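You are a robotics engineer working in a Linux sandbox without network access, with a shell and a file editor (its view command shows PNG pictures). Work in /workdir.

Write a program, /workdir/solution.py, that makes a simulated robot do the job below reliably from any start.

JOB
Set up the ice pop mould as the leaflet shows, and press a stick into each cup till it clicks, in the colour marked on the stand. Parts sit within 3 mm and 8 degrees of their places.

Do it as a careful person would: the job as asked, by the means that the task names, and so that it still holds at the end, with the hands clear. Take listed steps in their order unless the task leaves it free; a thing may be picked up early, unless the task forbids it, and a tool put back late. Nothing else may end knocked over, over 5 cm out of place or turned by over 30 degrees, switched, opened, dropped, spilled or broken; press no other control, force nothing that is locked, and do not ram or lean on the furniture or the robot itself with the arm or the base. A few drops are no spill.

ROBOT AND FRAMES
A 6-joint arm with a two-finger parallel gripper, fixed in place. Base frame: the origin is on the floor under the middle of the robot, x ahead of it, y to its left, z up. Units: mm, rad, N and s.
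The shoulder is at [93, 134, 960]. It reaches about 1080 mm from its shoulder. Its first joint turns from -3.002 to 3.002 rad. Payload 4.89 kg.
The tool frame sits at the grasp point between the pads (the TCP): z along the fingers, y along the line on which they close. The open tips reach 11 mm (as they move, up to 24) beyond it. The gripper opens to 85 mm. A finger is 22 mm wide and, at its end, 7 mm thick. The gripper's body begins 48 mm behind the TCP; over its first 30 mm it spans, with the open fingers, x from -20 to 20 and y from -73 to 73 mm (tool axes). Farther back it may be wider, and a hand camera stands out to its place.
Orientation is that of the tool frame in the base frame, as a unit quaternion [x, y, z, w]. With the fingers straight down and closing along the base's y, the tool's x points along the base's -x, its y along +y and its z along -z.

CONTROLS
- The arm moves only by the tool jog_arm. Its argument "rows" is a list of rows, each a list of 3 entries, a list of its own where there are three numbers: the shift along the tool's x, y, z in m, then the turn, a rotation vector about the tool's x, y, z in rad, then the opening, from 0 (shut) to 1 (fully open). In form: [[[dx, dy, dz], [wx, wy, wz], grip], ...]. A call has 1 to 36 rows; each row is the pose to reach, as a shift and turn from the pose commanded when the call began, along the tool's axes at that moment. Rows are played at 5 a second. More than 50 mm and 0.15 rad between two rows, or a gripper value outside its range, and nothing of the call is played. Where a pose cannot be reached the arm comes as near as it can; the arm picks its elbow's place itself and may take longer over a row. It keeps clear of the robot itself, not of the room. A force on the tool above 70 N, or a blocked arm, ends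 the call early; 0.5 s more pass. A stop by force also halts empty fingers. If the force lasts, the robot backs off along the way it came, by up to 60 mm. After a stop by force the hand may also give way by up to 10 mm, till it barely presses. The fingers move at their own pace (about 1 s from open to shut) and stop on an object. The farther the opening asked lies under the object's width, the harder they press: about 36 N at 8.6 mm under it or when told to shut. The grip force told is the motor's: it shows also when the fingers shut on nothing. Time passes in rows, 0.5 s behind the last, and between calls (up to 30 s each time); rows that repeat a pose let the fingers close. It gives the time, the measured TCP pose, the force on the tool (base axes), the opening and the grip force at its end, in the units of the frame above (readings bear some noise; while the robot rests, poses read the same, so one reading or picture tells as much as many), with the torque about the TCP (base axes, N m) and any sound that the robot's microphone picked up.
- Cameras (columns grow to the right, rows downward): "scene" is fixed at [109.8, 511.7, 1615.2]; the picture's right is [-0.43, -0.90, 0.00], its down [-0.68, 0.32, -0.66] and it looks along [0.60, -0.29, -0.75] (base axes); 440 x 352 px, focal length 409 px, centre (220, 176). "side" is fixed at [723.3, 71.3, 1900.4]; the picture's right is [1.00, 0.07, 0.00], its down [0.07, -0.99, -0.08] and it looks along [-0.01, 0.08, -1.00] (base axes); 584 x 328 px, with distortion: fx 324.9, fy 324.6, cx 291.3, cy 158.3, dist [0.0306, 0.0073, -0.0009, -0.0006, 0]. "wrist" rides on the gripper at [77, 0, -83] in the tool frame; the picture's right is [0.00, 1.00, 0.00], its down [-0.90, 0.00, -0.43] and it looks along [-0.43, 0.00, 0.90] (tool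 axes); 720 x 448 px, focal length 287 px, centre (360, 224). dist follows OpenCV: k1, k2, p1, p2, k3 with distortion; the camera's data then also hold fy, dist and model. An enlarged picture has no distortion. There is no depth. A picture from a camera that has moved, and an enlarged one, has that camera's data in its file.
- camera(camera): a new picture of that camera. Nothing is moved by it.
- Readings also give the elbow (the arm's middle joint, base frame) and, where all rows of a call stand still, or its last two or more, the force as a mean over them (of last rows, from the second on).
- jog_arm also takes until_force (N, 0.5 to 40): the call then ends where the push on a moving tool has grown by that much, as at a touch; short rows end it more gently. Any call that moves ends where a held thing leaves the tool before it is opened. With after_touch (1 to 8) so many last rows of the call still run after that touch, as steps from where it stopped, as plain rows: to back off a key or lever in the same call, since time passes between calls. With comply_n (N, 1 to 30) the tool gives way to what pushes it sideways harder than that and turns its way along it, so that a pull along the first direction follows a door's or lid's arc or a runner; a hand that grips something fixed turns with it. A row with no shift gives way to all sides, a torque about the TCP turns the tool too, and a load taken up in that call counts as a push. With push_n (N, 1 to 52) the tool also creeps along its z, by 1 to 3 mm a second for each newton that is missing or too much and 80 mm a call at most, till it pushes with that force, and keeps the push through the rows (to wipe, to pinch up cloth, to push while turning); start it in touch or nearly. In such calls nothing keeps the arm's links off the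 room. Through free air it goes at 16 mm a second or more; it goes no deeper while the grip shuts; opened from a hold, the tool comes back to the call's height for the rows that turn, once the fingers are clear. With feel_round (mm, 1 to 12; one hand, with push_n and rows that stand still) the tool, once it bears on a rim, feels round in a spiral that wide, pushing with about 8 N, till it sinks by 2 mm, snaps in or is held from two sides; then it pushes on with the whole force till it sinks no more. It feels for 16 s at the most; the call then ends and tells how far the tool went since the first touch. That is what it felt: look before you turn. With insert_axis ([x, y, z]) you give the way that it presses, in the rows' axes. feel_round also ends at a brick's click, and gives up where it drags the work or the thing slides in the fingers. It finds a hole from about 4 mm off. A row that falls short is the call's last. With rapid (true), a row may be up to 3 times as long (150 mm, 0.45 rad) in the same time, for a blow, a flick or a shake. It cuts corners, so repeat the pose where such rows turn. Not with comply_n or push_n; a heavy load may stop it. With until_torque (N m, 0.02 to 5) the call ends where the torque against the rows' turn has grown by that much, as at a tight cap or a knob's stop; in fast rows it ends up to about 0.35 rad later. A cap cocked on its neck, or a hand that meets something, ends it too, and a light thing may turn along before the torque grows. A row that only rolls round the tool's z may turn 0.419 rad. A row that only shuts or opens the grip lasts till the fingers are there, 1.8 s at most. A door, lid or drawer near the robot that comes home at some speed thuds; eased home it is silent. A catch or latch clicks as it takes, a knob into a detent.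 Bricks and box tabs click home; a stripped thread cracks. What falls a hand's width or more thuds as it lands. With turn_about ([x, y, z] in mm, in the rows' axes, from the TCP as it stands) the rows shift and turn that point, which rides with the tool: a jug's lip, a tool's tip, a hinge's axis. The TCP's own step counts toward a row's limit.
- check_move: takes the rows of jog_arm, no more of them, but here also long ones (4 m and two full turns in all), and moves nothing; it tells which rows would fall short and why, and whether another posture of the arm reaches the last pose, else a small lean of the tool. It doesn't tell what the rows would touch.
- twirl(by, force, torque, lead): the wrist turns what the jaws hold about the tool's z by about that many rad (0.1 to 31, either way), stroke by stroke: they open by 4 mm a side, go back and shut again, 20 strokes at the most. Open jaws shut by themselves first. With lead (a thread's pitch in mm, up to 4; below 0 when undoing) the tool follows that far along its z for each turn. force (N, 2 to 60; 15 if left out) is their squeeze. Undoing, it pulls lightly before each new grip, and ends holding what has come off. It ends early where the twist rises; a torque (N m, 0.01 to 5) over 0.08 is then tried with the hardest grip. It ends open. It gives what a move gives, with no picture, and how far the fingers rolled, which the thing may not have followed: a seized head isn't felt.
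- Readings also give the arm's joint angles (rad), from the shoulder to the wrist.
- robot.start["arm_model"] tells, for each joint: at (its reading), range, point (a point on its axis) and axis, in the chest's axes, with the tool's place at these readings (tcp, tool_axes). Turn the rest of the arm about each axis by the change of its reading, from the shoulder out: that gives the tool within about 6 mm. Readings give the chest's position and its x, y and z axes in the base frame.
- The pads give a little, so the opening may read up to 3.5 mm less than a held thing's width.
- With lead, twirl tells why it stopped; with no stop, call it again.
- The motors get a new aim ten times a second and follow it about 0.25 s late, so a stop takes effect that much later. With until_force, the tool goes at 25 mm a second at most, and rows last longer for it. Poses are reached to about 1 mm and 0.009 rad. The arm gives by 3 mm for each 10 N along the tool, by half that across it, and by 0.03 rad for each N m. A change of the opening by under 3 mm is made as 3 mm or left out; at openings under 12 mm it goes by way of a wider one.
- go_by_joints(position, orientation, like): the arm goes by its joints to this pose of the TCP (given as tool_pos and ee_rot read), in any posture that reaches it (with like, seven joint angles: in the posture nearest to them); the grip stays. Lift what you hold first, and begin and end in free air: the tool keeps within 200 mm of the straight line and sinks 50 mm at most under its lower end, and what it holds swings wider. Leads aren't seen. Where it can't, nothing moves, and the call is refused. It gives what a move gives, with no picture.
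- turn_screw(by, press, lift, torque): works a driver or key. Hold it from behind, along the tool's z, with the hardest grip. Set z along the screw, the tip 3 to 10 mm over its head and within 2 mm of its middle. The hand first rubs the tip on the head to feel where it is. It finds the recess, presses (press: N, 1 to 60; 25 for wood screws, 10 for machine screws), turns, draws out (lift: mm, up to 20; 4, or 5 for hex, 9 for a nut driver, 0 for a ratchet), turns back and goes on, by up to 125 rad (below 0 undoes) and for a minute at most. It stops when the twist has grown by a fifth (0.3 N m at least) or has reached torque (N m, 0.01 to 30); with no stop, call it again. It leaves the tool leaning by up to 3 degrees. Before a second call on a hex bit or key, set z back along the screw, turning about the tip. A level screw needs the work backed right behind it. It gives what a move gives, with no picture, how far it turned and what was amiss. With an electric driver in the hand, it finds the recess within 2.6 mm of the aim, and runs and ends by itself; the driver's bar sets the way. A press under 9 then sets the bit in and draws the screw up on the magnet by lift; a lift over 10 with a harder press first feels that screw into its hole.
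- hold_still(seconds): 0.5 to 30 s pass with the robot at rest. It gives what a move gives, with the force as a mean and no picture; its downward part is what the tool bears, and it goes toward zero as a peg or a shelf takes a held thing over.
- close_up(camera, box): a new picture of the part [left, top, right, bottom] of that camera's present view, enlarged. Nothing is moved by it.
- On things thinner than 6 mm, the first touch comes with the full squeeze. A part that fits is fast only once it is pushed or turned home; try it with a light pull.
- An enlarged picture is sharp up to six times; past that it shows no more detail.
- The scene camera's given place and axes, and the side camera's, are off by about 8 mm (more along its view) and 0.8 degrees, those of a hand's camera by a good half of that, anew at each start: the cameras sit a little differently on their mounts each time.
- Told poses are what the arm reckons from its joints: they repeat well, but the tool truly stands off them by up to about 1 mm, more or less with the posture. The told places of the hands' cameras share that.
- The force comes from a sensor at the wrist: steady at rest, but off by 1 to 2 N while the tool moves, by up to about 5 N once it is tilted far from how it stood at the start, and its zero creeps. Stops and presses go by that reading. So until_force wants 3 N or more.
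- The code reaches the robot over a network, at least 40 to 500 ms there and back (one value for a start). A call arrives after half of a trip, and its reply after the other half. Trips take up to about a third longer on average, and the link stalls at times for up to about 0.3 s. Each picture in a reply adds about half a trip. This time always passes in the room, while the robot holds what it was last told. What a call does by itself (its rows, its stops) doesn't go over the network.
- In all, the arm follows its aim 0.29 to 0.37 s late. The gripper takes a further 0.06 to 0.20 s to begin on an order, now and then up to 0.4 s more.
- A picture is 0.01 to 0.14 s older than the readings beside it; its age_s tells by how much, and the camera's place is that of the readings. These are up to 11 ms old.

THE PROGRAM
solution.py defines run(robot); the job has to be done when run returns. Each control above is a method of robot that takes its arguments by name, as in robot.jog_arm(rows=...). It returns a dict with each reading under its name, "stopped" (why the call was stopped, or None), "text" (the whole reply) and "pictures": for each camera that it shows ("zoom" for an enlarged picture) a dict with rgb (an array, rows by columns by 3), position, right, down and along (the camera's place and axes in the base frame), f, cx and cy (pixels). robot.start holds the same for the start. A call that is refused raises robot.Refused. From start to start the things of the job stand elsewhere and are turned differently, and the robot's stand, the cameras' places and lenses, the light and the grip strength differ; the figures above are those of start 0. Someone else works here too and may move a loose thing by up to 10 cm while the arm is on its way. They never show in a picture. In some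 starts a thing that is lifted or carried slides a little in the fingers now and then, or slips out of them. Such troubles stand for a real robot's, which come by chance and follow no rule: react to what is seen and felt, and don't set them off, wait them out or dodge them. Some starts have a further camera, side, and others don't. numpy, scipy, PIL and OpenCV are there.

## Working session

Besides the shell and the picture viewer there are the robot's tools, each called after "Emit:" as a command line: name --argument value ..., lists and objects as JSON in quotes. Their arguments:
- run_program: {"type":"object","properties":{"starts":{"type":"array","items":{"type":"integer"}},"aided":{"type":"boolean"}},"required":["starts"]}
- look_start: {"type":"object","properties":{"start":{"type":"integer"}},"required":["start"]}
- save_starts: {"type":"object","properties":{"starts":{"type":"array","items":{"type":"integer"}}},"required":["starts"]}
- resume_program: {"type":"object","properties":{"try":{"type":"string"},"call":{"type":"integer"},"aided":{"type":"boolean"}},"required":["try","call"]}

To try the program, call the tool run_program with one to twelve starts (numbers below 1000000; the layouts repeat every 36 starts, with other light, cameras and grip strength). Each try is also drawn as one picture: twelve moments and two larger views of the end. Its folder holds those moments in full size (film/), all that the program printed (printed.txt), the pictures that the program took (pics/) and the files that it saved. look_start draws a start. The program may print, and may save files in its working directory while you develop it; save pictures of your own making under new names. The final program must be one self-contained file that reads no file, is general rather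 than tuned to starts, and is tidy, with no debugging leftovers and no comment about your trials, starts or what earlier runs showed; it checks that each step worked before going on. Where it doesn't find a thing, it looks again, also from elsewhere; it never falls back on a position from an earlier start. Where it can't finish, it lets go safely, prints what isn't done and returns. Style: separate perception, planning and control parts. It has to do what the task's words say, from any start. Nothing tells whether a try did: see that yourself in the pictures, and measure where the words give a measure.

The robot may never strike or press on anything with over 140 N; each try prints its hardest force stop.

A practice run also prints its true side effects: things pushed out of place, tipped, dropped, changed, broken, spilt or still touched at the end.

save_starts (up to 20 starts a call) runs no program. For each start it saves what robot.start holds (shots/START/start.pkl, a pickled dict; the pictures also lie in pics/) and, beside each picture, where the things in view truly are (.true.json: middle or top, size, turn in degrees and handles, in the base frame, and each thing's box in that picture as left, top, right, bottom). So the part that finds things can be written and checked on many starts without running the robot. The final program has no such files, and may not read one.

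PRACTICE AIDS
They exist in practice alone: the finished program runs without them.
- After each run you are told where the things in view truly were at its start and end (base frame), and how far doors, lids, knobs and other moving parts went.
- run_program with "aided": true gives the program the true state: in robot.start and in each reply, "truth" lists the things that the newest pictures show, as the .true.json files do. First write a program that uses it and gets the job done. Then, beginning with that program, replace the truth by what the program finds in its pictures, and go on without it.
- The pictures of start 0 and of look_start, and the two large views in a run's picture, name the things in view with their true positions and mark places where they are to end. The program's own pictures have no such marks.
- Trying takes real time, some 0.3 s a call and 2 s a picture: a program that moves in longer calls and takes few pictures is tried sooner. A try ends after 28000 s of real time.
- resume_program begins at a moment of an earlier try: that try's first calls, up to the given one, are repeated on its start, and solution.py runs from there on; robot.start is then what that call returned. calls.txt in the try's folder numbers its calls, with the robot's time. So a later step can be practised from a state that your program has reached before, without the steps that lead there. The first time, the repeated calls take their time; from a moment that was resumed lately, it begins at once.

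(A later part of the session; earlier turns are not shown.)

```bash
cd /workdir && wc -l src/*.py && cat src/a_geometry.py src/b_shapes.py src/c_fit.py
```

```text
   114 src/a_geometry.py
   215 src/b_shapes.py
   277 src/c_fit.py
   237 src/d_find.py
    99 src/e_scene.py
   229 src/f_space.py
   511 src/g_plan.py
   113 src/h_arm.py
    93 src/i_survey.py
   226 src/j_hand.py
    79 src/k_job.py
  2193 total
"""Sets up the ice pop mould: two rails, six cups and six sticks, in the leaflet's order.

The file has these parts: geometry, the shapes of the things, perception, planning and control.
Lengths are in mm, angles in rad. Poses are 4 x 4 matrices. Most of the work is done in the
board's frame: x along the board, y away from the labelled side, z up from the table top.
"""
import contextlib
import dataclasses
import functools
import itertools

import cv2
import numpy as np
from scipy import ndimage
from scipy.spatial import ConvexHull
from scipy.spatial.transform import Rotation

# ======================================================================================
# Geometry
# ======================================================================================

X, Y, Z = np.eye(3)
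rad = np.radians


def unit(v):
    v = np.asarray(v, float)
    return v / np.maximum(np.linalg.norm(v, axis=-1, keepdims=True), 1e-12)


def pose(position=(0, 0, 0), axes=None):
    result = np.eye(4)
    result[:3, 3] = position
    if axes is not None:
        result[:3, :3] = axes
    return result


def shift(x=0.0, y=0.0, z=0.0):
    return pose((x, y, z))


def turn(vector):
    return pose(axes=Rotation.from_rotvec(vector).as_matrix())


def nudge(step):
    """The pose made of a shift (first three numbers) and a rotation vector (last three)."""
    return pose(step[:3], Rotation.from_rotvec(step[3:6]).as_matrix())


def step_between(a, b):
    """The shift and rotation vector, in the axes of a, that lead from pose a to pose b."""
    relative = invert(a) @ b
    return np.r_[relative[:3, 3], Rotation.from_matrix(relative[:3, :3]).as_rotvec()]


def invert(T):
    return pose(-T[:3, :3].T @ T[:3, 3], T[:3, :3].T)


def apply(T, points):
    """Points moved by a pose, or by each pose of a stack."""
    points = np.asarray(points, float)
    if T.ndim == 2:
        return points @ T[:3, :3].T + T[:3, 3]
    return points @ np.swapaxes(T[:, :3, :3], 1, 2) + T[:, None, :3, 3]


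def axes_from(z, x_hint):
    """Axes with the given z, and with x as near to the hint as can be."""
    z = unit(z)
    y = np.cross(z, x_hint)
    if np.linalg.norm(y) < 1e-6:
        y = np.cross(z, np.roll(x_hint, 1))
    y = unit(y)
    return np.column_stack([np.cross(y, z), y, z])


def heading(angle):
    return np.array([np.cos(angle), np.sin(angle), 0.0])


def yaw_of(T):
    return np.arctan2(T[1, 0], T[0, 0])


def tilt_of(T):
    return np.arccos(np.clip(T[2, 2], -1, 1))


def wrap(angle, period=2 * np.pi):
    return (angle + period / 2) % period - period / 2


def distance(a, b):
    return float(np.linalg.norm(a[:3, 3] - b[:3, 3]))


def alike(a, b, length, angle):
    """Whether two poses differ by less than about this length and angle."""
    return distance(a, b) < length and np.abs(a - b)[:3, :3].max() < angle


def circle(radius, z=0.0, centre=(0, 0), count=24):
    angles = np.arange(count) * 2 * np.pi / count
    return np.column_stack([centre[0] + radius * np.cos(angles),
                            centre[1] + radius * np.sin(angles), np.full(count, float(z))])


def line(a, b, count):
    return np.linspace(np.asarray(a, float), np.asarray(b, float), count)


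# ======================================================================================
# Shapes of the things
# ======================================================================================

BEVELS = unit([d for d in itertools.product((-1, 0, 1), repeat=3) if any(d)])
EDGE_SPACING = 2.5


class Solid:
    """A convex piece, kept as the planes that bound it."""

    def __init__(self, points):
        points = np.asarray(points, float)
        self.hull = ConvexHull(points)
        self.points = points[self.hull.vertices]
        normals = np.vstack([self.hull.equations[:, :3], BEVELS])
        self.normals = unit(np.unique(normals.round(3) + 0.0, axis=0))
        self.offsets = (self.points @ self.normals.T).max(0)
        self.low, self.high = self.points.min(0), self.points.max(0)

    def gap(self, points):
        """About how far each point lies outside the piece; below zero inside it."""
        return (points @ self.normals.T - self.offsets).max(-1)

    def entry(self, eye, points, grow=0.0):
        """Where the ray from the eye (0) to each point (1) enters the piece; inf if it misses."""
        rays = points - eye
        to_middle = (self.low + self.high) / 2 - eye
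        radius = np.linalg.norm(self.high - self.low) / 2 + 2 * abs(grow)
        near = np.linalg.norm(np.cross(unit(rays), to_middle), axis=1) < radius
        result = np.full(len(points), np.inf)
        if near.any():
            slope = rays[near] @ self.normals.T + 1e-9
            crossing = (self.offsets + grow - self.normals @ eye) / slope
            enter = np.where(slope < 0, crossing, -np.inf).max(1)
            leave = np.where(slope > 0, crossing, np.inf).min(1)
            result[near] = np.where((enter < leave) & (leave > 0), enter, np.inf)
        return result

    def edges(self):
        """Rows of point, tangent and the normals of the two faces that meet there."""
        rows, hull = [], self.hull
        for i, neighbours in enumerate(hull.neighbors):
            for j in neighbours[neighbours > i]:
                first, second = hull.equations[i, :3], hull.equations[j, :3]
                if first @ second < 0.9999:
                    a, b = hull.points[np.intersect1d(hull.simplices[i], hull.simplices[j])]
                    count = int(np.clip(np.linalg.norm(b - a) / EDGE_SPACING, 1, 40))
                    rows += [(a + (b - a) * (k + 0.5) / count, unit(b - a), first, second)
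                             for k in range(count)]
        return np.array(rows)


def box(xs, ys, zs):
    return Solid(list(itertools.product(xs, ys, zs)))


def lathe(profile, centre=(0, 0), count=24):
    """A round piece from pairs of radius and height."""
    return Solid(np.vstack([circle(r, z, centre, count) for r, z in profile]))


def loft(levels):
    """A piece of oblong section, from half length, half width and height at each level."""
    return Solid([(sx * x, sy * y, z) for x, y, z in levels for sx in (-1, 1) for sy in (-1, 1)])


def mouth(radius, z, centre=(0, 0), up=1):
    """The edge rows of a round hole in a face that looks up (or down)."""
    count = int(np.clip(2 * np.pi * radius / EDGE_SPACING, 16, 36))
    outward = circle(1, count=count)
    return np.stack([circle(radius, z, centre, count), np.cross(Z, outward),
                     np.tile(up * Z, (count, 1)), -outward], 1)


class Shape:
    """A thing's convex pieces, and the edges and coloured probe points by which it is found."""

    def __init__(self, solids=(), mouths=(), plain=(), probes=()):
        self.solids = list(solids) + list(plain)
        self.probes = np.vstack(probes) if len(probes) else None
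        groups = [solid.edges() for solid in solids] + list(mouths)
        self.edges = np.concatenate(groups) if groups else np.zeros((0, 4, 3))
        self.is_mouth = np.arange(len(self.edges)) >= len(self.edges) - sum(map(len, mouths))
        self.corners = np.vstack([solid.points for solid in self.solids])


BOARD_TOP = 9.0
BOARD_X, BOARD_Y = (-340, 340), (-67.5, 137.5)
RACK_TOP = 71.0
RACK_X, RACK_ROWS, RACK_HALF_WIDTH = (150, 330), (-43.5, 25.5), 20
RACK_HOLES = [(x, y) for y in RACK_ROWS for x in (175, 240, 305)]
RAIL_RESTS = [(-225, 101.5), (225, 101.5)]
REST_TOP = 21.0
RACK = [box(RACK_X, (y - RACK_HALF_WIDTH, y + RACK_HALF_WIDTH), (BOARD_TOP, RACK_TOP)) for y in RACK_ROWS]
RESTS = [box((x + dx - 6, x + dx + 6), (y - 26, y + 26), (BOARD_TOP, REST_TOP)) for x, y in RAIL_RESTS for dx in (-55, 55)]
FIXTURES = Shape(plain=RACK + RESTS)
BOARD = Shape(
    RACK, [mouth(7.2, RACK_TOP, hole) for hole in RACK_HOLES], [box(BOARD_X, BOARD_Y, (0, BOARD_TOP))] + RESTS,
    [line((155, y + dy, RACK_TOP), (325, y + dy, RACK_TOP), 5) for y in RACK_ROWS for dy in (-15, 15)])

WALL_TOP, PEG_TOP = 74.0, 91.0
PEG_X, ROW_Y = 100.0, 32.0
CUP_XS = (-56.0, 0.0, 56.0)
STAND = Shape(
    [box((s * 92, s * 108), (-64, 64), (0, WALL_TOP)) for s in (-1, 1)]
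    + [box((-92, 92), (-64, 64), (0, 6)), box((-92, 92), (-64, -61), (6, 38))]
    + [lathe([(3.0, WALL_TOP), (3.0, PEG_TOP - 1.5), (1.5, PEG_TOP)], (sx * PEG_X, sy * ROW_Y), 12)
       for sx in (-1, 1) for sy in (-1, 1)],
    probes=[line((x, -60, z), (x, 60, z), 6) for x, z in ((-104, WALL_TOP), (-50, 6), (50, 6), (104, WALL_TOP))])
LABEL = Shape(plain=[box((-86, 86), (-66, -62), (19, 39))])
LABEL_HEIGHT = 29.0

RAIL_HALF = np.array([110.0, 22.0, 5.0])
RAIL = Shape(
    [box(*np.outer(RAIL_HALF, (-1, 1)))],
    [mouth(radius, up * RAIL_HALF[2], (x, 0), up) for up in (1, -1)
     for radius, xs in ((16.0, CUP_XS), (3.4, (-PEG_X, PEG_X))) for x in xs],
    probes=[line((-107, y, 3), (107, y, 3), 9) for y in (-19, 19)] + [line((-84, 0, 3), (84, 0, 3), 4)])

CUP_HEIGHT, COLLAR_FOOT, COLLAR_RADIUS, CUP_BORE = 82.0, 70.0, 19.7, 13.45
CUP = Shape(
    [lathe([(12.0, 0), (13.2, 1.5), (15.5, COLLAR_FOOT)]),
     lathe([(COLLAR_RADIUS, COLLAR_FOOT), (COLLAR_RADIUS, CUP_HEIGHT)])],
    [mouth(CUP_BORE, CUP_HEIGHT)],
    probes=[circle(r, z, count=n) for r, z, n in ((11, 3, 6), (12, 25, 5), (13, 50, 5), (18, 72, 8), (18, 80, 8))])

# A stick's origin lies in the middle of its disc's underside; z points to the handle's end.
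STICK_TIP, PLUG_FOOT, DISC_TOP, HANDLE_TOP, DISC_RADIUS = -61.2, -5.2, 4.1, 38.0, 19.5
HANDLE_HALF, STEM_HALF = np.array([11.0, 6.0]), np.array([4.9, 1.5])
STICK = Shape(
    [lathe([(DISC_RADIUS - 0.7, 0), (DISC_RADIUS, 0.7), (DISC_RADIUS, DISC_TOP - 1), (DISC_RADIUS - 1, DISC_TOP)]),
     lathe([(10.6, PLUG_FOOT), (13.0, PLUG_FOOT + 2), (13.0, 0)]),
     loft([(2.1, STEM_HALF[1], STICK_TIP), (*STEM_HALF, STICK_TIP + 5.4), (*STEM_HALF, PLUG_FOOT)]),
     Solid([(sx * (x - cut_x), sy * (HANDLE_HALF[1] - cut_y), z)
            for x, z in ((9.2, DISC_TOP), (11.1, 31), (9.3, 35.4), (5.5, HANDLE_TOP))
            for cut_x, cut_y in ((0, 1), (1, 0)) for sx in (-1, 1) for sy in (-1, 1)])],
    probes=[line((0, 0, -57), (0, 0, -10), 10), circle(17.5, 2, count=12), circle(9, -3, count=4)]
    + [line((x, y, 10), (x, y, 33), 4) for x in (-8.5, 8.5) for y in (-4, 4)])


@dataclasses.dataclass(eq=False)
class Body:
    """A thing on the table."""
    kind: str
    shape: Shape
    pose: np.ndarray
    tint: str = None
    parkings: int = 0       # how often it was moved only to be taken again

    def at(self, new_pose):
        return Body(self.kind, self.shape, new_pose, self.tint)

    @property
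    def middle(self):
        return apply(self.pose, (self.shape.corners.min(0) + self.shape.corners.max(0)) / 2)

    def entry(self, eye, points, grow=0.0):
        inverse = invert(self.pose)
        eye, points = apply(inverse, eye), apply(inverse, points)
        return np.min([solid.entry(eye, points, grow) for solid in self.shape.solids], axis=0)

    def gap(self, points):
        local = apply(invert(self.pose), points)
        return np.min([solid.gap(local) for solid in self.shape.solids], axis=0)


def is_lying(body):
    return tilt_of(body.pose) > rad(45)


def beads(a, b, radius):
    """Balls (rows of x, y, z and radius) that fill a rod."""
    count = int(np.linalg.norm(np.subtract(b, a)) / (0.9 * radius)) + 2
    return np.column_stack([line(a, b, count), np.full(count, radius)])


LOAD_BALLS = dict(
    rail=np.vstack([beads((-104, y, 0), (104, y, 0), 8.0)[::2] for y in (-16, 0, 16)]),
    cup=np.vstack([beads((0, 0, 13), (0, 0, 45), 16.0), beads((0, 0, 60), (0, 0, 70), 21.0)]),
    stick=np.vstack([beads((0, 0, -57), (0, 0, -6), 5.0), beads((0, 0, 4), (0, 0, 28), 12.0),
                     np.column_stack([circle(15.5, 2, count=14), np.full(14, 5.0)])]))

FULL_OPENING = 85.0
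CAMERA_IN_TOOL = pose((77.0, 0.0, -82.2), axes_from((-0.4302, 0, 0.9027), Y))


def finger_tip(opening):
    """How far the tips reach beyond the TCP at an opening; the linkage swings them forward."""
    return np.sqrt(57.5 ** 2 - (opening / 2 - 5.6) ** 2) - 33.0


@functools.lru_cache(maxsize=None)
def hand_balls(opening):
    """The gripper and its camera as balls in the tool frame: the finger pads, and all the rest."""
    face, tip = opening / 2, finger_tip(opening)
    inner = np.array([face + 7.6, tip - 44.0])
    outer = inner + (18.0, -6.5)
    swing = 0.8 * (1 - opening / FULL_OPENING) - 0.117
    crank = np.array([30.6 + 31.7 * np.cos(swing), -83.5 + 31.7 * np.sin(swing)])
    pads = [beads((x, face + 3.7, tip - 3.7), (x, face + 3.7, tip - 35), 3.7)[::2] for x in (-7.3, 0, 7.3)]
    pads += [beads((-9.5, face + y, tip - 1.5), (9.5, face + y, tip - 1.5), 1.5)[::5] for y in (1.5, 5.5)]
    links = [((face + 8, tip - 11), (face + 9.5, tip - 33), 5.0, (-3, 3)),
             (inner + (4, 6), outer, 6.0, (-8, 0, 8)),
             (inner, (13.2, -77.5), 7.5, (-13, 0, 13)),
             (outer, crank, 6.0, (-8, 0, 8)),
             (crank, (30.6, -83.5), 9.0, (-4, 4))]
    rest = [beads((x, *a), (x, *b), radius) for a, b, radius, xs in links for x in xs]
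    pads, rest = (np.vstack([np.vstack(group) * (1, side, 1, 1) for side in (1, -1)]) for group in (pads, rest))
    body = [beads((0, 0, -100), (0, 0, -150), 42.0), beads((0, -18, -88), (0, 18, -88), 29.0),
            beads((84, -5, -96), (84, 5, -96), 21.0), beads((40, 0, -122), (80, 0, -105), 12.0)]
    body += [beads((-42, y, -108), (-42, y, -82), 17.0) for y in (-8, 8)]
    return pads, np.vstack([rest] + body)


# ======================================================================================
# Perception: pictures, and the fitting of shapes to them
# ======================================================================================

TABLE_COLOUR = np.array([125.0, 112.0, 88.0])   # colours are scaled so that the table reads this
STICK_TINTS = ("red", "yellow", "green")
CELL = 3                                        # pixels to one cell of a depth picture
PALM_SLOPE = 0.69                               # the hand camera's rays below this meet the palm


def ramp(value, low, high):
    return np.clip((value - low) / (high - low), 0, 1)


def tint_maps(rgb):
    """For each colour of the job, how well each pixel agrees with it, from 0 to 1."""
    r, g, b = np.moveaxis(cv2.GaussianBlur(rgb, (0, 0), 0.6), -1, 0)
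    total = r + g + b + 1
    u, v = (r - g) / total, (b - (r + g) / 2) / total
    lit = ramp(total, 35, 60)
    red = ramp(u + 1.1 * v, -0.02, 0.04) * ramp(u, 0.08, 0.13) * ramp(-v - 0.3 * u, 0, 0.03)
    brown = ramp(-v - 0.9 * u, -0.02, 0.01) * ramp(-v - 1.8 * u, 0.09, 0.06)
    maps = dict(
        red=red,
        yellow=ramp(-v - 1.8 * u, 0.055, 0.11) * ramp(u, 0, 0.04),
        green=ramp(-u, 0.02, 0.07) * ramp(-v, 0.02, 0.05),
        blue=ramp(v, 0.03, 0.1) * ramp(-u, 0.015, 0.05),
        white=ramp(v, -0.078, -0.058) * ramp(v, 0.07, 0.04) * ramp(abs(u), 0.05, 0.035) * ramp(total, 110, 170),
        wood=brown * ramp(u, 0.08, 0.11),
        table=brown * ramp(u, 0.12, 0.1) * ramp(u, 0.005, 0.02) * ramp(-v, 0.055, 0.07))
    return {name: (lit * value).astype(np.float32) for name, value in maps.items()}


def sample(image, pixels):
    """Bilinear look-up of an array of pixel positions."""
    flat = np.reshape(pixels, (-1, 2)).astype(np.float32) - 0.5
    padded = np.resize(flat, (len(flat) // 1024 + 1, 1024, 2))
    values = cv2.remap(image, padded, None, cv2.INTER_LINEAR, borderMode=cv2.BORDER_REPLICATE)
    return values.reshape((-1,) + image.shape[2:])[:len(flat)].reshape(pixels.shape[:-1] + image.shape[2:])


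def told_camera(picture):
    axes = np.column_stack([picture["right"], picture["down"], picture["along"]])
    return pose(picture["position"], Rotation.from_matrix(axes).as_matrix())


class Lens:
    """What the pictures of one camera share: how it sits off its told place, and its colour cast."""

    def __init__(self):
        self.mount = np.eye(4)
        self.gain = np.ones(3)


class View:
    """One picture. The gripper's opening is given for pictures that show the hand."""

    def __init__(self, picture, frame, lens, opening=None):
        self.rgb, self.lens, self.opening = picture["rgb"], lens, opening
        self.focal, self.centre = picture["f"], np.array([picture["cx"], picture["cy"]], float)
        self.size = np.array(self.rgb.shape[1::-1])
        self.told = invert(frame) @ told_camera(picture)
        self.slack = np.eye(4)
        self._tints = (None, None)

    @property
    def camera(self):
        return self.told @ self.lens.mount @ self.slack

    @property
    def tool(self):
        return self.told @ invert(CAMERA_IN_TOOL)

    def soft(self):
        return cv2.GaussianBlur(np.sqrt(self.rgb.astype(np.float32) + 8), (0, 0), 0.8)

    @property
    def tints(self):
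        if self._tints[0] is not self.lens.gain:
            self._tints = self.lens.gain, tint_maps((self.rgb * self.lens.gain).astype(np.float32))
        return self._tints[1]

    def project(self, points):
        local = apply(invert(self.camera), points)
        depth = local[..., 2]
        return local[..., :2] * (self.focal / np.maximum(depth, 1))[..., None] + self.centre, depth

    def rays(self, pixels):
        """Directions in the camera's axes, scaled to a depth of one."""
        return np.concatenate([(pixels - self.centre) / self.focal, np.ones(pixels.shape[:-1] + (1,))], -1)

    def depths(self, bodies, blank=()):
        """A coarse depth picture of the hand and the bodies. Blank bodies hide all on their rays."""
        columns, rows = self.size // CELL + 1
        result = np.full((rows, columns), 1e4, np.float32)
        rays = self.rays((np.moveaxis(np.mgrid[:rows, :columns][::-1], 0, -1) + 0.5) * CELL)
        for body in list(bodies) + list(blank):
            camera = invert(body.pose) @ self.camera
            for solid in body.shape.solids:
                cells = self.project(apply(body.pose, solid.points))[0] / CELL
                left, top = np.clip(cells.min(0), 0, (columns, rows)).astype(int)
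                right, bottom = np.clip(cells.max(0) + 1, 0, (columns, rows)).astype(int)
                part = result[top:bottom, left:right]
                if part.size:
                    points = apply(camera, rays[top:bottom, left:right].reshape(-1, 3))
                    depth = solid.entry(camera[:3, 3], points).reshape(part.shape)
                    np.minimum(part, np.where(np.isfinite(depth) & (body in blank), 0, depth), out=part)
        if self.opening is not None:
            hand = np.full_like(result, 1e4)
            balls = np.vstack(hand_balls(float(round(self.opening))))
            pixels, depth = self.project(apply(self.tool, balls[:, :3]))
            hand[rays[..., 1] > PALM_SLOPE] = 0
            for i in np.argsort(-depth):
                if depth[i] > 2 * balls[i, 3]:
                    size = 1.15 * balls[i, 3] * self.focal / depth[i] / CELL + 0.5
                    cv2.circle(hand, (pixels[i] / CELL).astype(int), int(size), float(depth[i] - balls[i, 3]), -1)
            result = np.minimum(result, hand)
        return cv2.erode(result, np.ones((3, 3), np.uint8))

    def sight(self, points, depths, border=0):
        """The pixels of points, and whether each is in plain view."""
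        pixels, depth = self.project(points)
        inside = np.clip(pixels, border, self.size - 1 - border)
        cells = (inside / CELL).astype(int)
        seen = (inside == pixels).all(-1) & (depth > 20) & (depth < depths[cells[..., 1], cells[..., 0]] + 4)
        return inside, seen


class Evidence:
    """What several views say about where a colour is. Bodies hide what lies behind them; blank
    ones, which account for the colour where they are seen, also what lies before them."""

    def __init__(self, views, tint, bodies=(), blank=()):
        others = [body for body in bodies if body not in blank]
        self.tint = tint
        self.views = [(view, view.depths(others, blank)) for view in views]

    def at(self, points):
        """For each point, the sum of the agreement and the number of views that see it."""
        agreement, count = np.zeros((2,) + points.shape[:-1], np.float32)
        for view, depths in self.views:
            pixels, seen = view.sight(points, depths)
            pixels = pixels.astype(int)
            agreement += seen * view.tints[self.tint][pixels[..., 1], pixels[..., 0]]
            count += seen
        return agreement, count

    def score(self, poses, probes):
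        agreement, count = self.at(apply(poses, probes))
        return (agreement - 0.55 * count).mean(1)


def scatter(poses, spread, random):
    """The poses, each shifted and turned at random in its own axes."""
    steps = random.normal(size=(len(poses), 6)) * spread
    moves = np.tile(np.eye(4), (len(poses), 1, 1))
    moves[:, :3, :3], moves[:, :3, 3] = Rotation.from_rotvec(steps[:, 3:]).as_matrix(), steps[:, :3]
    return poses @ moves


def search(score, poses, spread, rounds=12, kept=24, tried=400):
    """The best-scoring pose, found by breeding from the best of the given ones."""
    random = np.random.default_rng(0)
    for scale in np.geomspace(1, 0.1, rounds):
        best = poses[np.argsort(-score(poses))[:kept]]
        poses = np.concatenate([best, scatter(best[np.arange(tried) % len(best)], scale * np.array(spread), random)])
    return poses[np.argmax(score(poses))]


@dataclasses.dataclass
class EdgeMatch:
    """Edge points of a body (in its frame and in the camera's) and the picture's edges beside them."""
    points: np.ndarray
    in_camera: np.ndarray
    slopes: np.ndarray      # how the offset in pixels changes as the point moves, in the camera's axes
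    offsets: np.ndarray     # pixels from the point to the picture's edge
    weights: np.ndarray
    found: np.ndarray       # whether a fitting edge lies right at the point


def match_edges(view, body, depths, reach):
    """Looks across each visible edge of the body, as far as reach, for an edge in the picture."""
    to_camera = invert(view.camera) @ body.pose
    eye, edges = invert(to_camera)[:3, 3], body.shape.edges
    facing = np.einsum("ij,ikj->ik", eye - edges[:, 0], edges[:, 2:]) > 0
    outline = facing[:, 0] != facing[:, 1]
    crease = facing.all(1) & (np.sum(edges[:, 2] * edges[:, 3], 1) < 0.5)
    keep = np.flatnonzero(np.where(body.shape.is_mouth, facing[:, 0], outline | crease))
    keep = keep[view.sight(apply(body.pose, edges[keep, 0]), depths, border=6)[1]]
    keep = keep[body.at(np.eye(4)).entry(eye, edges[keep, 0], grow=-0.3) > 0.995]
    if not len(keep):
        return None
    edges, outline = edges[keep], outline[keep]
    points = apply(to_camera, edges[:, 0])
    pixels, scale = view.project(apply(body.pose, edges[:, 0]))[0], view.focal / points[:, 2]
    outward = np.cross(edges[:, 1], edges[:, 0] - eye)
    outward *= np.sign(np.sum(outward * (edges[:, 2] + edges[:, 3]), 1))[:, None]
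    normals = unit((outward @ to_camera[:3, :3].T)[:, :2])

    span = int(max(2, reach * np.median(scale)))
    steps = np.arange(-span - 3, span + 4.0)
    across = pixels[:, None] + steps[:, None] * normals[:, None]
    tangents = (normals[:, ::-1] * (1, -1))[:, None]
    profile = sum(sample(view.soft, across + along * tangents) for along in (-1.5, 0, 1.5)) / 3
    strength = np.linalg.norm(profile[:, 2:] - profile[:, :-2], axis=2)
    before, middle, after = strength[:, 1:-3], strength[:, 2:-2], strength[:, 3:-1]
    tint = sample(view.tints[body.tint], across)
    inner = np.maximum(tint[:, :-6], tint[:, 1:-5])
    outer = np.minimum(tint[:, 5:-1], tint[:, 6:])
    fitting = np.where(outline[:, None], 0.2 + 0.4 * inner + 0.6 * np.maximum(inner - outer, 0),
                       0.3 + 0.5 * np.maximum(inner, outer))
    steps = steps[3:-3]
    merit = ((middle >= before) & (middle >= after) & (middle > 0.3)) * np.sqrt(middle) * fitting
    best = np.arange(len(keep)), np.argmax(merit * np.exp(-0.5 * (steps / (0.8 * span)) ** 2), 1)
    bend = np.minimum(before[best] - 2 * middle[best] + after[best], -1e-6)
    offsets = steps[best[1]] + np.clip(0.5 * (before[best] - after[best]) / bend, -0.5, 0.5)
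    weights = np.minimum(merit[best], 1) / (1 + (offsets / (0.3 * span)) ** 2) / (1 + (0.15 * scale) ** 2)
    slopes = np.column_stack([normals, -np.sum(normals * points[:, :2], 1) / points[:, 2]]) * scale[:, None]
    found = (merit[best] > 0.35) * np.exp(-0.5 * (offsets / (0.7 + 0.4 * scale)) ** 2)
    return EdgeMatch(edges[:, 0], points, slopes, offsets, weights, found)


MOUNT_DOUBT = np.array([5, 5, 6, 0.008, 0.008, 0.008])
VIEW_DOUBT = np.array([1, 1, 1, 0.003, 0.003, 0.003])
FREE = np.array([8, 8, 8, 0.3, 0.3, 0.3])
NEAR = np.array([2.5, 2.5, 2.5, 0.06, 0.06, 0.15])
FLAT = np.array([8, 8, 0.1, 0.0005, 0.0005, 0.1])
EDGE_NOISE = 1.5


def fit(views, doubts, others=(), reaches=(4, 3, 2, 1.5, 1, 1), slack=0, riders=()):
    """Moves bodies till their edges lie on those in the views.

    doubts maps each body to how far it may be off its present pose (shift and turn, own axes).
    Riders move as one with the first of these bodies. With slack, the camera's mount is found
    as well, and each view may be off by about that much.
    Returns, for each body, the share of its visible edge points that lie on an edge, and their number.
    """
    leaders = list(doubts)
    members = {body: (index, np.eye(4)) for index, body in enumerate(leaders)}
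    members.update({rider: (0, invert(leaders[0].pose) @ rider.pose) for rider in riders})
    unknowns = [(body, "pose", body.pose.copy(), doubts[body]) for body in leaders]
    if slack:
        unknowns += [(views[0].lens, "mount", np.eye(4), MOUNT_DOUBT)]
        unknowns += [(view, "slack", np.eye(4), slack * VIEW_DOUBT) for view in views]
    slots = np.arange(6 * len(unknowns)).reshape(-1, 6)
    depths = {}
    for view in views:
        layers = {None: view.depths(others), **{body: view.depths([body]) for body in members if len(members) > 1}}
        for body in members:
            depths[view, body] = np.min([layer for other, layer in layers.items() if other is not body], axis=0)
    for reach in reaches:
        stiffness = np.concatenate([np.asarray(doubt, float) ** -2 for *_, doubt in unknowns])
        normal = np.diag(stiffness)
        pull = -stiffness * np.concatenate([step_between(prior, getattr(owner, name))
                                            for owner, name, prior, _ in unknowns])
        found = {body: [] for body in members}
        for (v, view), (body, (index, offset)) in itertools.product(enumerate(views), members.items()):
            match = match_edges(view, body, depths[view, body], reach)
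            if match is None:
                continue
            slopes = match.slopes @ view.camera[:3, :3].T @ leaders[index].pose[:3, :3]
            jacobian, used = np.hstack([slopes, np.cross(apply(offset, match.points), slopes)]), slots[index]
            if slack:
                of_camera = -np.hstack([match.slopes, np.cross(match.in_camera, match.slopes)])
                jacobian = np.hstack([jacobian, of_camera, of_camera])
                used = slots[[index, len(leaders), len(leaders) + 1 + v]].ravel()
            weighted = jacobian.T * match.weights / EDGE_NOISE ** 2
            normal[np.ix_(used, used)] += weighted @ jacobian
            pull[used] += weighted @ match.offsets
            found[body].extend(match.found)
        for (owner, name, *_), step in zip(unknowns, np.linalg.solve(normal, pull).reshape(-1, 6)):
            setattr(owner, name, getattr(owner, name) @ nudge(step))
        for rider in riders:
            rider.pose = leaders[0].pose @ members[rider][1]
    return {body: (float(np.mean(values)) if values else 0.0, len(values)) for body, values in found.items()}
```

```bash
cd /workdir && cat src/d_find.py src/e_scene.py
```

```text
# ======================================================================================
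# Perception: finding the things
# ======================================================================================

SHAPES = dict(stand=STAND, rail=RAIL, cup=CUP, stick=STICK)
RAIL_STARTS = [shift(x, y, REST_TOP + RAIL_HALF[2]) for x, y in RAIL_RESTS]
STAND_START = shift(z=BOARD_TOP)
LEAST_EDGES = dict(stand=0.45, rail=0.5, cup=0.55, stick=0.45)    # share of an outline that has to be seen
VOXEL = 6.0
AREA = (-640, 640), (-230, 560)     # the part of the table that is searched, in x and y


def grid(*ranges, step):
    return np.stack(np.meshgrid(*[np.arange(low, high, step) for low, high in ranges], indexing="ij"), -1)


def board_scorer(views):
    """Scores poses of the board by its rack, and by the rails and the stand on it."""
    blue, wood, white = (Evidence(views, tint) for tint in ("blue", "wood", "white"))
    rails = np.vstack([apply(start, RAIL.probes) for start in RAIL_STARTS])
    beside = np.vstack([apply(start, RAIL.probes[:18:2] * (1.15, 1.7, 1)) for start in RAIL_STARTS])
    stand = apply(STAND_START, STAND.probes[::2])
    return lambda poses: (blue.score(poses, rails) - 0.5 * blue.score(poses, beside)
                          + 0.5 * wood.score(poses, BOARD.probes) + 0.2 * white.score(poses, stand))


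def locate_board(view):
    """The board's rough pose from one wide picture, or None. Each blue patch is tried as a rail."""
    _, _, sizes, centres = cv2.connectedComponentsWithStats((view.tints["blue"] > 0.5).astype(np.uint8))
    patches = [i for i in 1 + np.argsort(-sizes[1:, cv2.CC_STAT_AREA])[:10] if sizes[i, cv2.CC_STAT_AREA] > 25]
    turns = np.array([turn(yaw * Z) for yaw in rad(np.arange(0, 360, 5))])
    turns = np.concatenate([turns @ invert(start) @ shift(x) for start in RAIL_STARTS for x in (-50, 0, 50)])
    eye, rays = view.camera[:3, 3], view.rays(centres[patches]) @ view.camera[:3, :3].T
    seeds = [pose(eye + ray * (height - eye[2]) / ray[2]) @ turns
             for ray in rays[rays[:, 2] < -0.2] for height in np.arange(550, min(1000, eye[2] - 150), 30)]
    if not seeds:
        return None
    score = board_scorer([view])
    best = search(score, np.concatenate(seeds), (20, 20, 25, 0, 0, 0.06), rounds=8, kept=60, tried=900)
    seeds = [pose(share * (eye - best[:3, 3]) + x * best[:3, 0]) @ best
             for share in np.linspace(-0.1, 0.2, 31) for x in range(-60, 61, 15)]
    best = search(score, np.array(seeds), (10, 10, 10, 0, 0, 0.03))
    return best if score(best[None])[0] > 0.4 else None


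def table_colour(views):
    """The colour of the bare table round the board."""
    places = grid((-400, 400), (-150, 250), (0, 1), step=12.0).reshape(-1, 3)
    places = places[(places[:, 1] < BOARD_Y[0] - 25) | (places[:, 1] > BOARD_Y[1] + 35)]
    sights = [(view, *view.sight(places, view.depths(()))) for view in views]
    return np.median(np.vstack([sample(view.rgb, pixels[seen]) for view, pixels, seen in sights]), axis=0)


def calibrate(views):
    """Fits the board, the stand, the rails and the camera's mount. Returns the bodies that fit."""
    board_pose = search(board_scorer(views), np.eye(4)[None], (15, 15, 10, 0, 0, 0.04))
    board = Body("board", BOARD, board_pose, "wood")
    bodies = [board, Body("stand", STAND, board_pose @ STAND_START, "white")]
    bodies += [Body("rail", RAIL, board_pose @ start, "blue") for start in RAIL_STARTS]
    for view in views:
        seen_at = search(board_scorer([view]), board_pose[None], (6, 6, 0, 0, 0, 0), rounds=5, tried=150)
        view.slack = invert(view.told) @ board_pose @ invert(seen_at) @ view.told
    for slack, reaches in ((8, (10, 9, 7, 5, 4, 3)), (1, (8, 6, 4, 3)), (0.3, (4, 4, 3, 3)), (0.3, (3, 2, 2, 1.5))):
        doubt = (0.05, 0.05, 0.05, 1e-4, 1e-4, 1e-4) if slack > 1 else (8, 8, 8, 1e-4, 1e-4, 0.05)
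        quality = fit(views, dict.fromkeys(bodies, doubt), reaches=reaches, slack=slack)
    return [body for body in bodies if quality[body][0] > 0.4]


def label_of(stand):
    return Body("label", LABEL, stand.pose)


def read_label(views, stand, bodies):
    """The colour marked on the stand for each column of cups, or None where the bodies hide it."""
    patch = grid((-15, 16), (-64, -63), (LABEL_HEIGHT - 3, LABEL_HEIGHT + 4), step=3.0).reshape(-1, 3)
    places = apply(stand.pose, patch + np.outer(CUP_XS, X)[:, None])
    facing = [view for view in views if unit(apply(invert(stand.pose), view.camera[:3, 3]) + 64 * Y)[1] < -0.3]
    shares = []
    for tint in STICK_TINTS:
        agreement, count = Evidence(facing, tint, bodies).at(places)
        shares.append(agreement.sum(1) / np.maximum(count.sum(1), 8))
    return [STICK_TINTS[np.argmax(column)] if column.max() > 0.5 else None for column in np.array(shares).T]


def table_front(views):
    """The line of the table's front edge, from where the table's colour is seen."""
    places = grid(*AREA, (0, 1), step=10.0)[:, :, 0]
    agreement, count = Evidence(views, "table").at(places)
    bare = ndimage.binary_opening((agreement > 1.5) & (agreement > 0.9 * count), np.ones((2, 2)))
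    sides = ConvexHull(cv2.boxPoints(cv2.minAreaRect(places[bare, :2].astype(np.float32)))).equations
    return sides[np.argmin(sides[:, 1])]


def over_table(points, front):
    return points[..., :2] @ front[:2] + front[2] < -8


def seed_poses(kind, place, random, count=1500):
    """Poses in which a thing of this kind might have the given place near its middle."""
    turns = Rotation.random(count, random_state=random).as_matrix()
    level = np.arange(count) < (count if kind in ("rail", "stand") else count // 5)
    turns[level] = Rotation.from_rotvec(np.outer(random.uniform(0, 2 * np.pi, level.sum()), Z)).as_matrix()
    centre, spread = dict(stand=((0, 0, 20), (40, 30, 5)), rail=((0, 0, 0), (50, 8, 3)),
                          cup=((0, 0, 50), (4, 4, 16)), stick=((0, 0, 10), (3, 3, 9)))[kind]
    poses = np.tile(np.eye(4), (count, 1, 1))
    poses[:, :3, :3] = turns
    poses[:, :3, 3] = place - np.einsum("nij,nj->ni", turns, random.normal(centre, spread, (count, 3)))
    return poses


def best_pose(evidence, kind, seeds):
    """The pose, near the seeds, at which the views best show the thing; it may not cut the table."""
    probes = SHAPES[kind].probes
    tilt = 0 if kind in ("rail", "stand") else 0.2

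    def score(poses):
        sunk = np.maximum(-apply(poses, probes)[..., 2].min(1), 0)
        return evidence.score(poses, probes) - 0.03 * sunk

    return search(score, seeds, (4, 4, 5, tilt, tilt, 0.4 if kind == "stick" else 0.1))


def refine(views, body, others, doubt=FREE, reaches=(4, 3, 2, 1.5, 1, 1)):
    """Fits one body's edges, a stick from several turns about its axis. Returns the fit's quality."""
    rolls = rad([0, 45, 90, 135]) if body.kind == "stick" and doubt[5] > 0.1 else [0]
    starts = [body.pose]
    if body.kind == "cup":
        doubt = (*doubt[:5], 1e-4)
    if len(rolls) > 1 and rad(6) < tilt_of(body.pose) < rad(45):
        starts.append(pose(apply(body.pose, 15 * Z) - 15 * Z, axes_from(Z, body.pose[:3, 0])))
    trials = [body.at(start @ turn(roll * Z)) for start in starts for roll in rolls]
    results = [fit(views, {trial: doubt}, others, reaches)[trial] for trial in trials]
    best = max(range(len(trials)), key=lambda i: results[i][0])
    body.pose = trials[best].pose
    return results[best]


def shown_share(evidence, body):
    """How much of what can be seen of the body has its colour, and how much can be seen."""
    agreement, count = evidence.at(apply(body.pose, body.shape.probes))
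    return (agreement.sum() + 0.6) / (count.sum() + 1), count.mean()


def confirm(views, body, others, doubt=FREE, or_at=()):
    """Fits a body to the views where it is thought to be or, if it fits badly there, at other likely poses.
    Tells whether they show it. If not, it stays as it was."""
    evidence, best, to_beat = Evidence(views, body.tint, others), None, LEAST_EDGES[body.kind]
    for guess in itertools.chain([body.pose], or_at):
        trial = body.at(guess)
        edges, count = refine(views, trial, others, doubt)
        if edges > to_beat and count >= 12 and shown_share(evidence, trial)[0] > 1.1 - edges:
            best, to_beat = trial, edges + 0.05
        if to_beat > 0.83:
            break
    if best:
        body.pose = best.pose
    return best is not None


def nearby(views, body, others, normal=Z):
    """Poses to which a body may have slid or turned, in the plane with this normal."""
    plane = pose(body.middle, axes_from(normal, X))
    local = invert(plane) @ body.pose
    slides = scatter(np.tile(plane, (600, 1, 1)), (8, 8, 1, 0.03, 0.03, 0.3), np.random.default_rng(0))
    found = best_pose(Evidence(views, body.tint, others), body.kind, slides @ local)
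    yield pose(found[:3, 3], axes_from(found[:3, 2], body.pose[:3, 0]))
    yield from (plane @ pose(offset) @ local for offset in circle(7, count=6))


def is_missing(views, body, others):
    """Whether the views look well at the body's place and do not show its colour there."""
    share, sightings = shown_share(Evidence(views, body.tint, others), body)
    return sightings > 0.5 and share < 0.35


def find_parts(views, kind, tint, wanted, known, front):
    """Finds up to so many further things of one kind and colour, the plainest first."""
    places = grid(AREA[0], (AREA[1][0], 380), (2, 150), step=VOXEL)
    open_places = over_table(places, front)
    random, found = np.random.default_rng(1), []
    for _ in range(wanted + 8):
        if len(found) >= wanted:
            break
        alike = [body for body in known + found if body.tint == tint or body.kind == "label" and kind == "stick"]
        evidence = Evidence(views, tint, known + found, alike)
        agreement, count = evidence.at(places[open_places])
        filled = np.zeros(open_places.shape, np.float32)
        filled[open_places] = ramp(agreement / np.maximum(count, 2), 0.55, 0.95) * ramp(count, -1, 4)
        open_places &= filled > 0
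        blobs = ndimage.gaussian_filter(filled, 1.0)
        if kind == "cup":
            blobs = ndimage.gaussian_filter(filled, 1.5) - 1.3 * ndimage.gaussian_filter(filled, 5.0)
        if blobs.max() < 0.15:
            break
        peak = places[np.unravel_index(np.argmax(blobs), blobs.shape)]
        body = Body(kind, SHAPES[kind], best_pose(evidence, kind, seed_poses(kind, peak, random)), tint)
        edges, _ = refine(views, body, known + found)
        share, sightings = shown_share(evidence, body)
        if edges > LEAST_EDGES[kind] and share > 0.75 and sightings > 0.7:
            found.append(body)
        else:
            open_places &= np.linalg.norm(places - peak, axis=-1) > 35
    return found


class Heap:
    """Things of unknown shape, kept as the distance to them from each point of a grid."""
    STEP = 10.0

    def __init__(self, places, filled):
        self.origin, self.points = places[0, 0, 0], places[filled]
        self.distances = ndimage.distance_transform_edt(~filled) * self.STEP - self.STEP / 2
        self.low, self.high = self.points.min(0) - self.STEP / 2, self.points.max(0) + self.STEP / 2
        self.points = np.array([self.low, self.high])

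    def gap(self, points):
        cells = ((points - self.origin) / self.STEP).T
        return ndimage.map_coordinates(self.distances, cells, order=1, mode="nearest")


def find_clutter(views, known, front):
    """Whatever else stands on the table, up to the height at which some view sees past it."""
    places = grid(*AREA, (5, 340), step=Heap.STEP)
    evidence = Evidence(views, "table", known, blank=known)
    agreement, count = evidence.at(places)
    covered = over_table(places[:, :, 0], front) & (count[:, :, 0] > 0) & (agreement[:, :, 0] < 0.3)
    patches, count = ndimage.label(ndimage.binary_opening(covered, np.ones((3, 3))))
    levels = places.shape[2]
    heights = np.logical_and.accumulate(agreement < 0.5, axis=2).sum(2) * (patches > 0)
    for patch in (patches == number + 1 for number in range(count)):
        measured = heights[patch][heights[patch] < levels]
        low = len(measured) > 0.6 * patch.sum()
        heights[patch] = np.minimum(heights[patch], np.percentile(measured, 80)) if low else levels
    filled = np.arange(levels) < heights[..., None]
    return [Body("clutter", Shape(plain=[Heap(places, filled)]), np.eye(4))] if filled.any() else []


# ======================================================================================
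# Perception: the scene as a whole
# ======================================================================================

PARTS = [("rail", "blue", 2)] + [("stick", tint, 2) for tint in STICK_TINTS] + [("cup", "white", 6)]
NEAR_LEVEL = np.array([4, 4, 1.5, 0.002, 0.002, 0.04])


def levelled(T, height):
    return pose((*T[:2, 3], height), turn(yaw_of(T) * Z)[:3, :3])


class Scene:
    """What is known to be on the table, and how far the mould is built."""

    def __init__(self, seats, board, stand, rails, front):
        self.seats, self.board, self.stand, self.front = seats, board, stand, front
        self.loose, self.clutter = list(rails), []
        self.marks = [None] * len(CUP_XS)

    @property
    def seated(self):
        return [seat.part for seat in self.seats if seat.part]

    def things(self, *without):
        bodies = [self.board, self.stand, label_of(self.stand)] + self.seated + self.loose
        return [body for body in bodies if body not in without]

    def obstacles(self, *without):
        return self.things(*without) + self.clutter

    def put_in(self, part, seat):
        self.loose.remove(part)
        seat.part, part.pose = part, self.stand.pose @ seat.place

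    def refit_board(self, views):
        self.board.pose = levelled(self.board.pose, 0)
        fit(views, {self.board: FLAT}, self.things(self.board))

    def refit_mould(self, views):
        """Fits the stand together with all that is seated in it; tells whether it was seen there."""
        before, members = self.stand.pose, [self.stand] + self.seated
        self._put_stand(levelled(before, BOARD_TOP))
        quality = fit(views, {self.stand: NEAR_LEVEL}, self.things(*members), riders=self.seated).values()
        seen = sum(share * count for share, count in quality) > 0.45 * max(sum(count for _, count in quality), 30)
        if not seen:
            self._put_stand(before)
        return seen

    def follow_mould(self, view, trust=0.5):
        """Checks the mould in one view. Of a shift that is small, only the trusted share is believed."""
        before = self.stand.pose
        seen = self.refit_mould([view])
        step = step_between(before, self.stand.pose)
        if np.linalg.norm(step[:2]) < 2.6 and abs(step[5]) < rad(0.7):
            self._put_stand(before @ nudge(step * trust))
        return seen

    def _put_stand(self, new_pose):
        self.stand.pose = new_pose
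        for seat in self.seats:
            if seat.part:
                seat.part.pose = new_pose @ seat.place

    def _find_stand(self, views):
        for stand in find_parts(views, "stand", "white", 1, [self.board], self.front):
            self._put_stand(stand.pose @ turn(np.pi * Z * (stand.pose[0, 0] < 0)))

    def _taken(self, seat):
        return seat.part or any(seat.harbours(part, self.stand) for part in self.loose)

    def _check(self, views, seat):
        """Counts a seat as empty again if its part is gone or does not sit right."""
        others, trial = self.things(seat.part), seat.part.at(seat.part.pose)
        if confirm(views, trial, others):
            if not seat.fits(trial, self.stand):
                self.loose.append(trial)
                seat.part = None
        elif is_missing(views, trial, others):
            seat.part = None

    def update(self, views):
        """Brings all that is known up to date from a set of overviews."""
        self.refit_board(views)
        if not self.refit_mould(views):
            self._find_stand(views)
            self.refit_mould(views)
        for seat in reversed(self.seats):
            if seat.part and not any(seat in other.supports and self._taken(other) for other in self.seats):
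                self._check(views, seat)
        self.loose = [part for part in self.loose if confirm(views, part, self.things(part))]
        for kind, tint, number in PARTS:
            wanted = number - sum(part.tint == tint for part in self.seated + self.loose)
            self.loose += find_parts(views, kind, tint, wanted, self.things(), self.front)
        seen = read_label(views, self.stand, self.seated + self.loose)
        self.marks = [old or new for old, new in zip(self.marks, seen)]
        self.clutter = find_clutter(views, self.things(), self.front)
```

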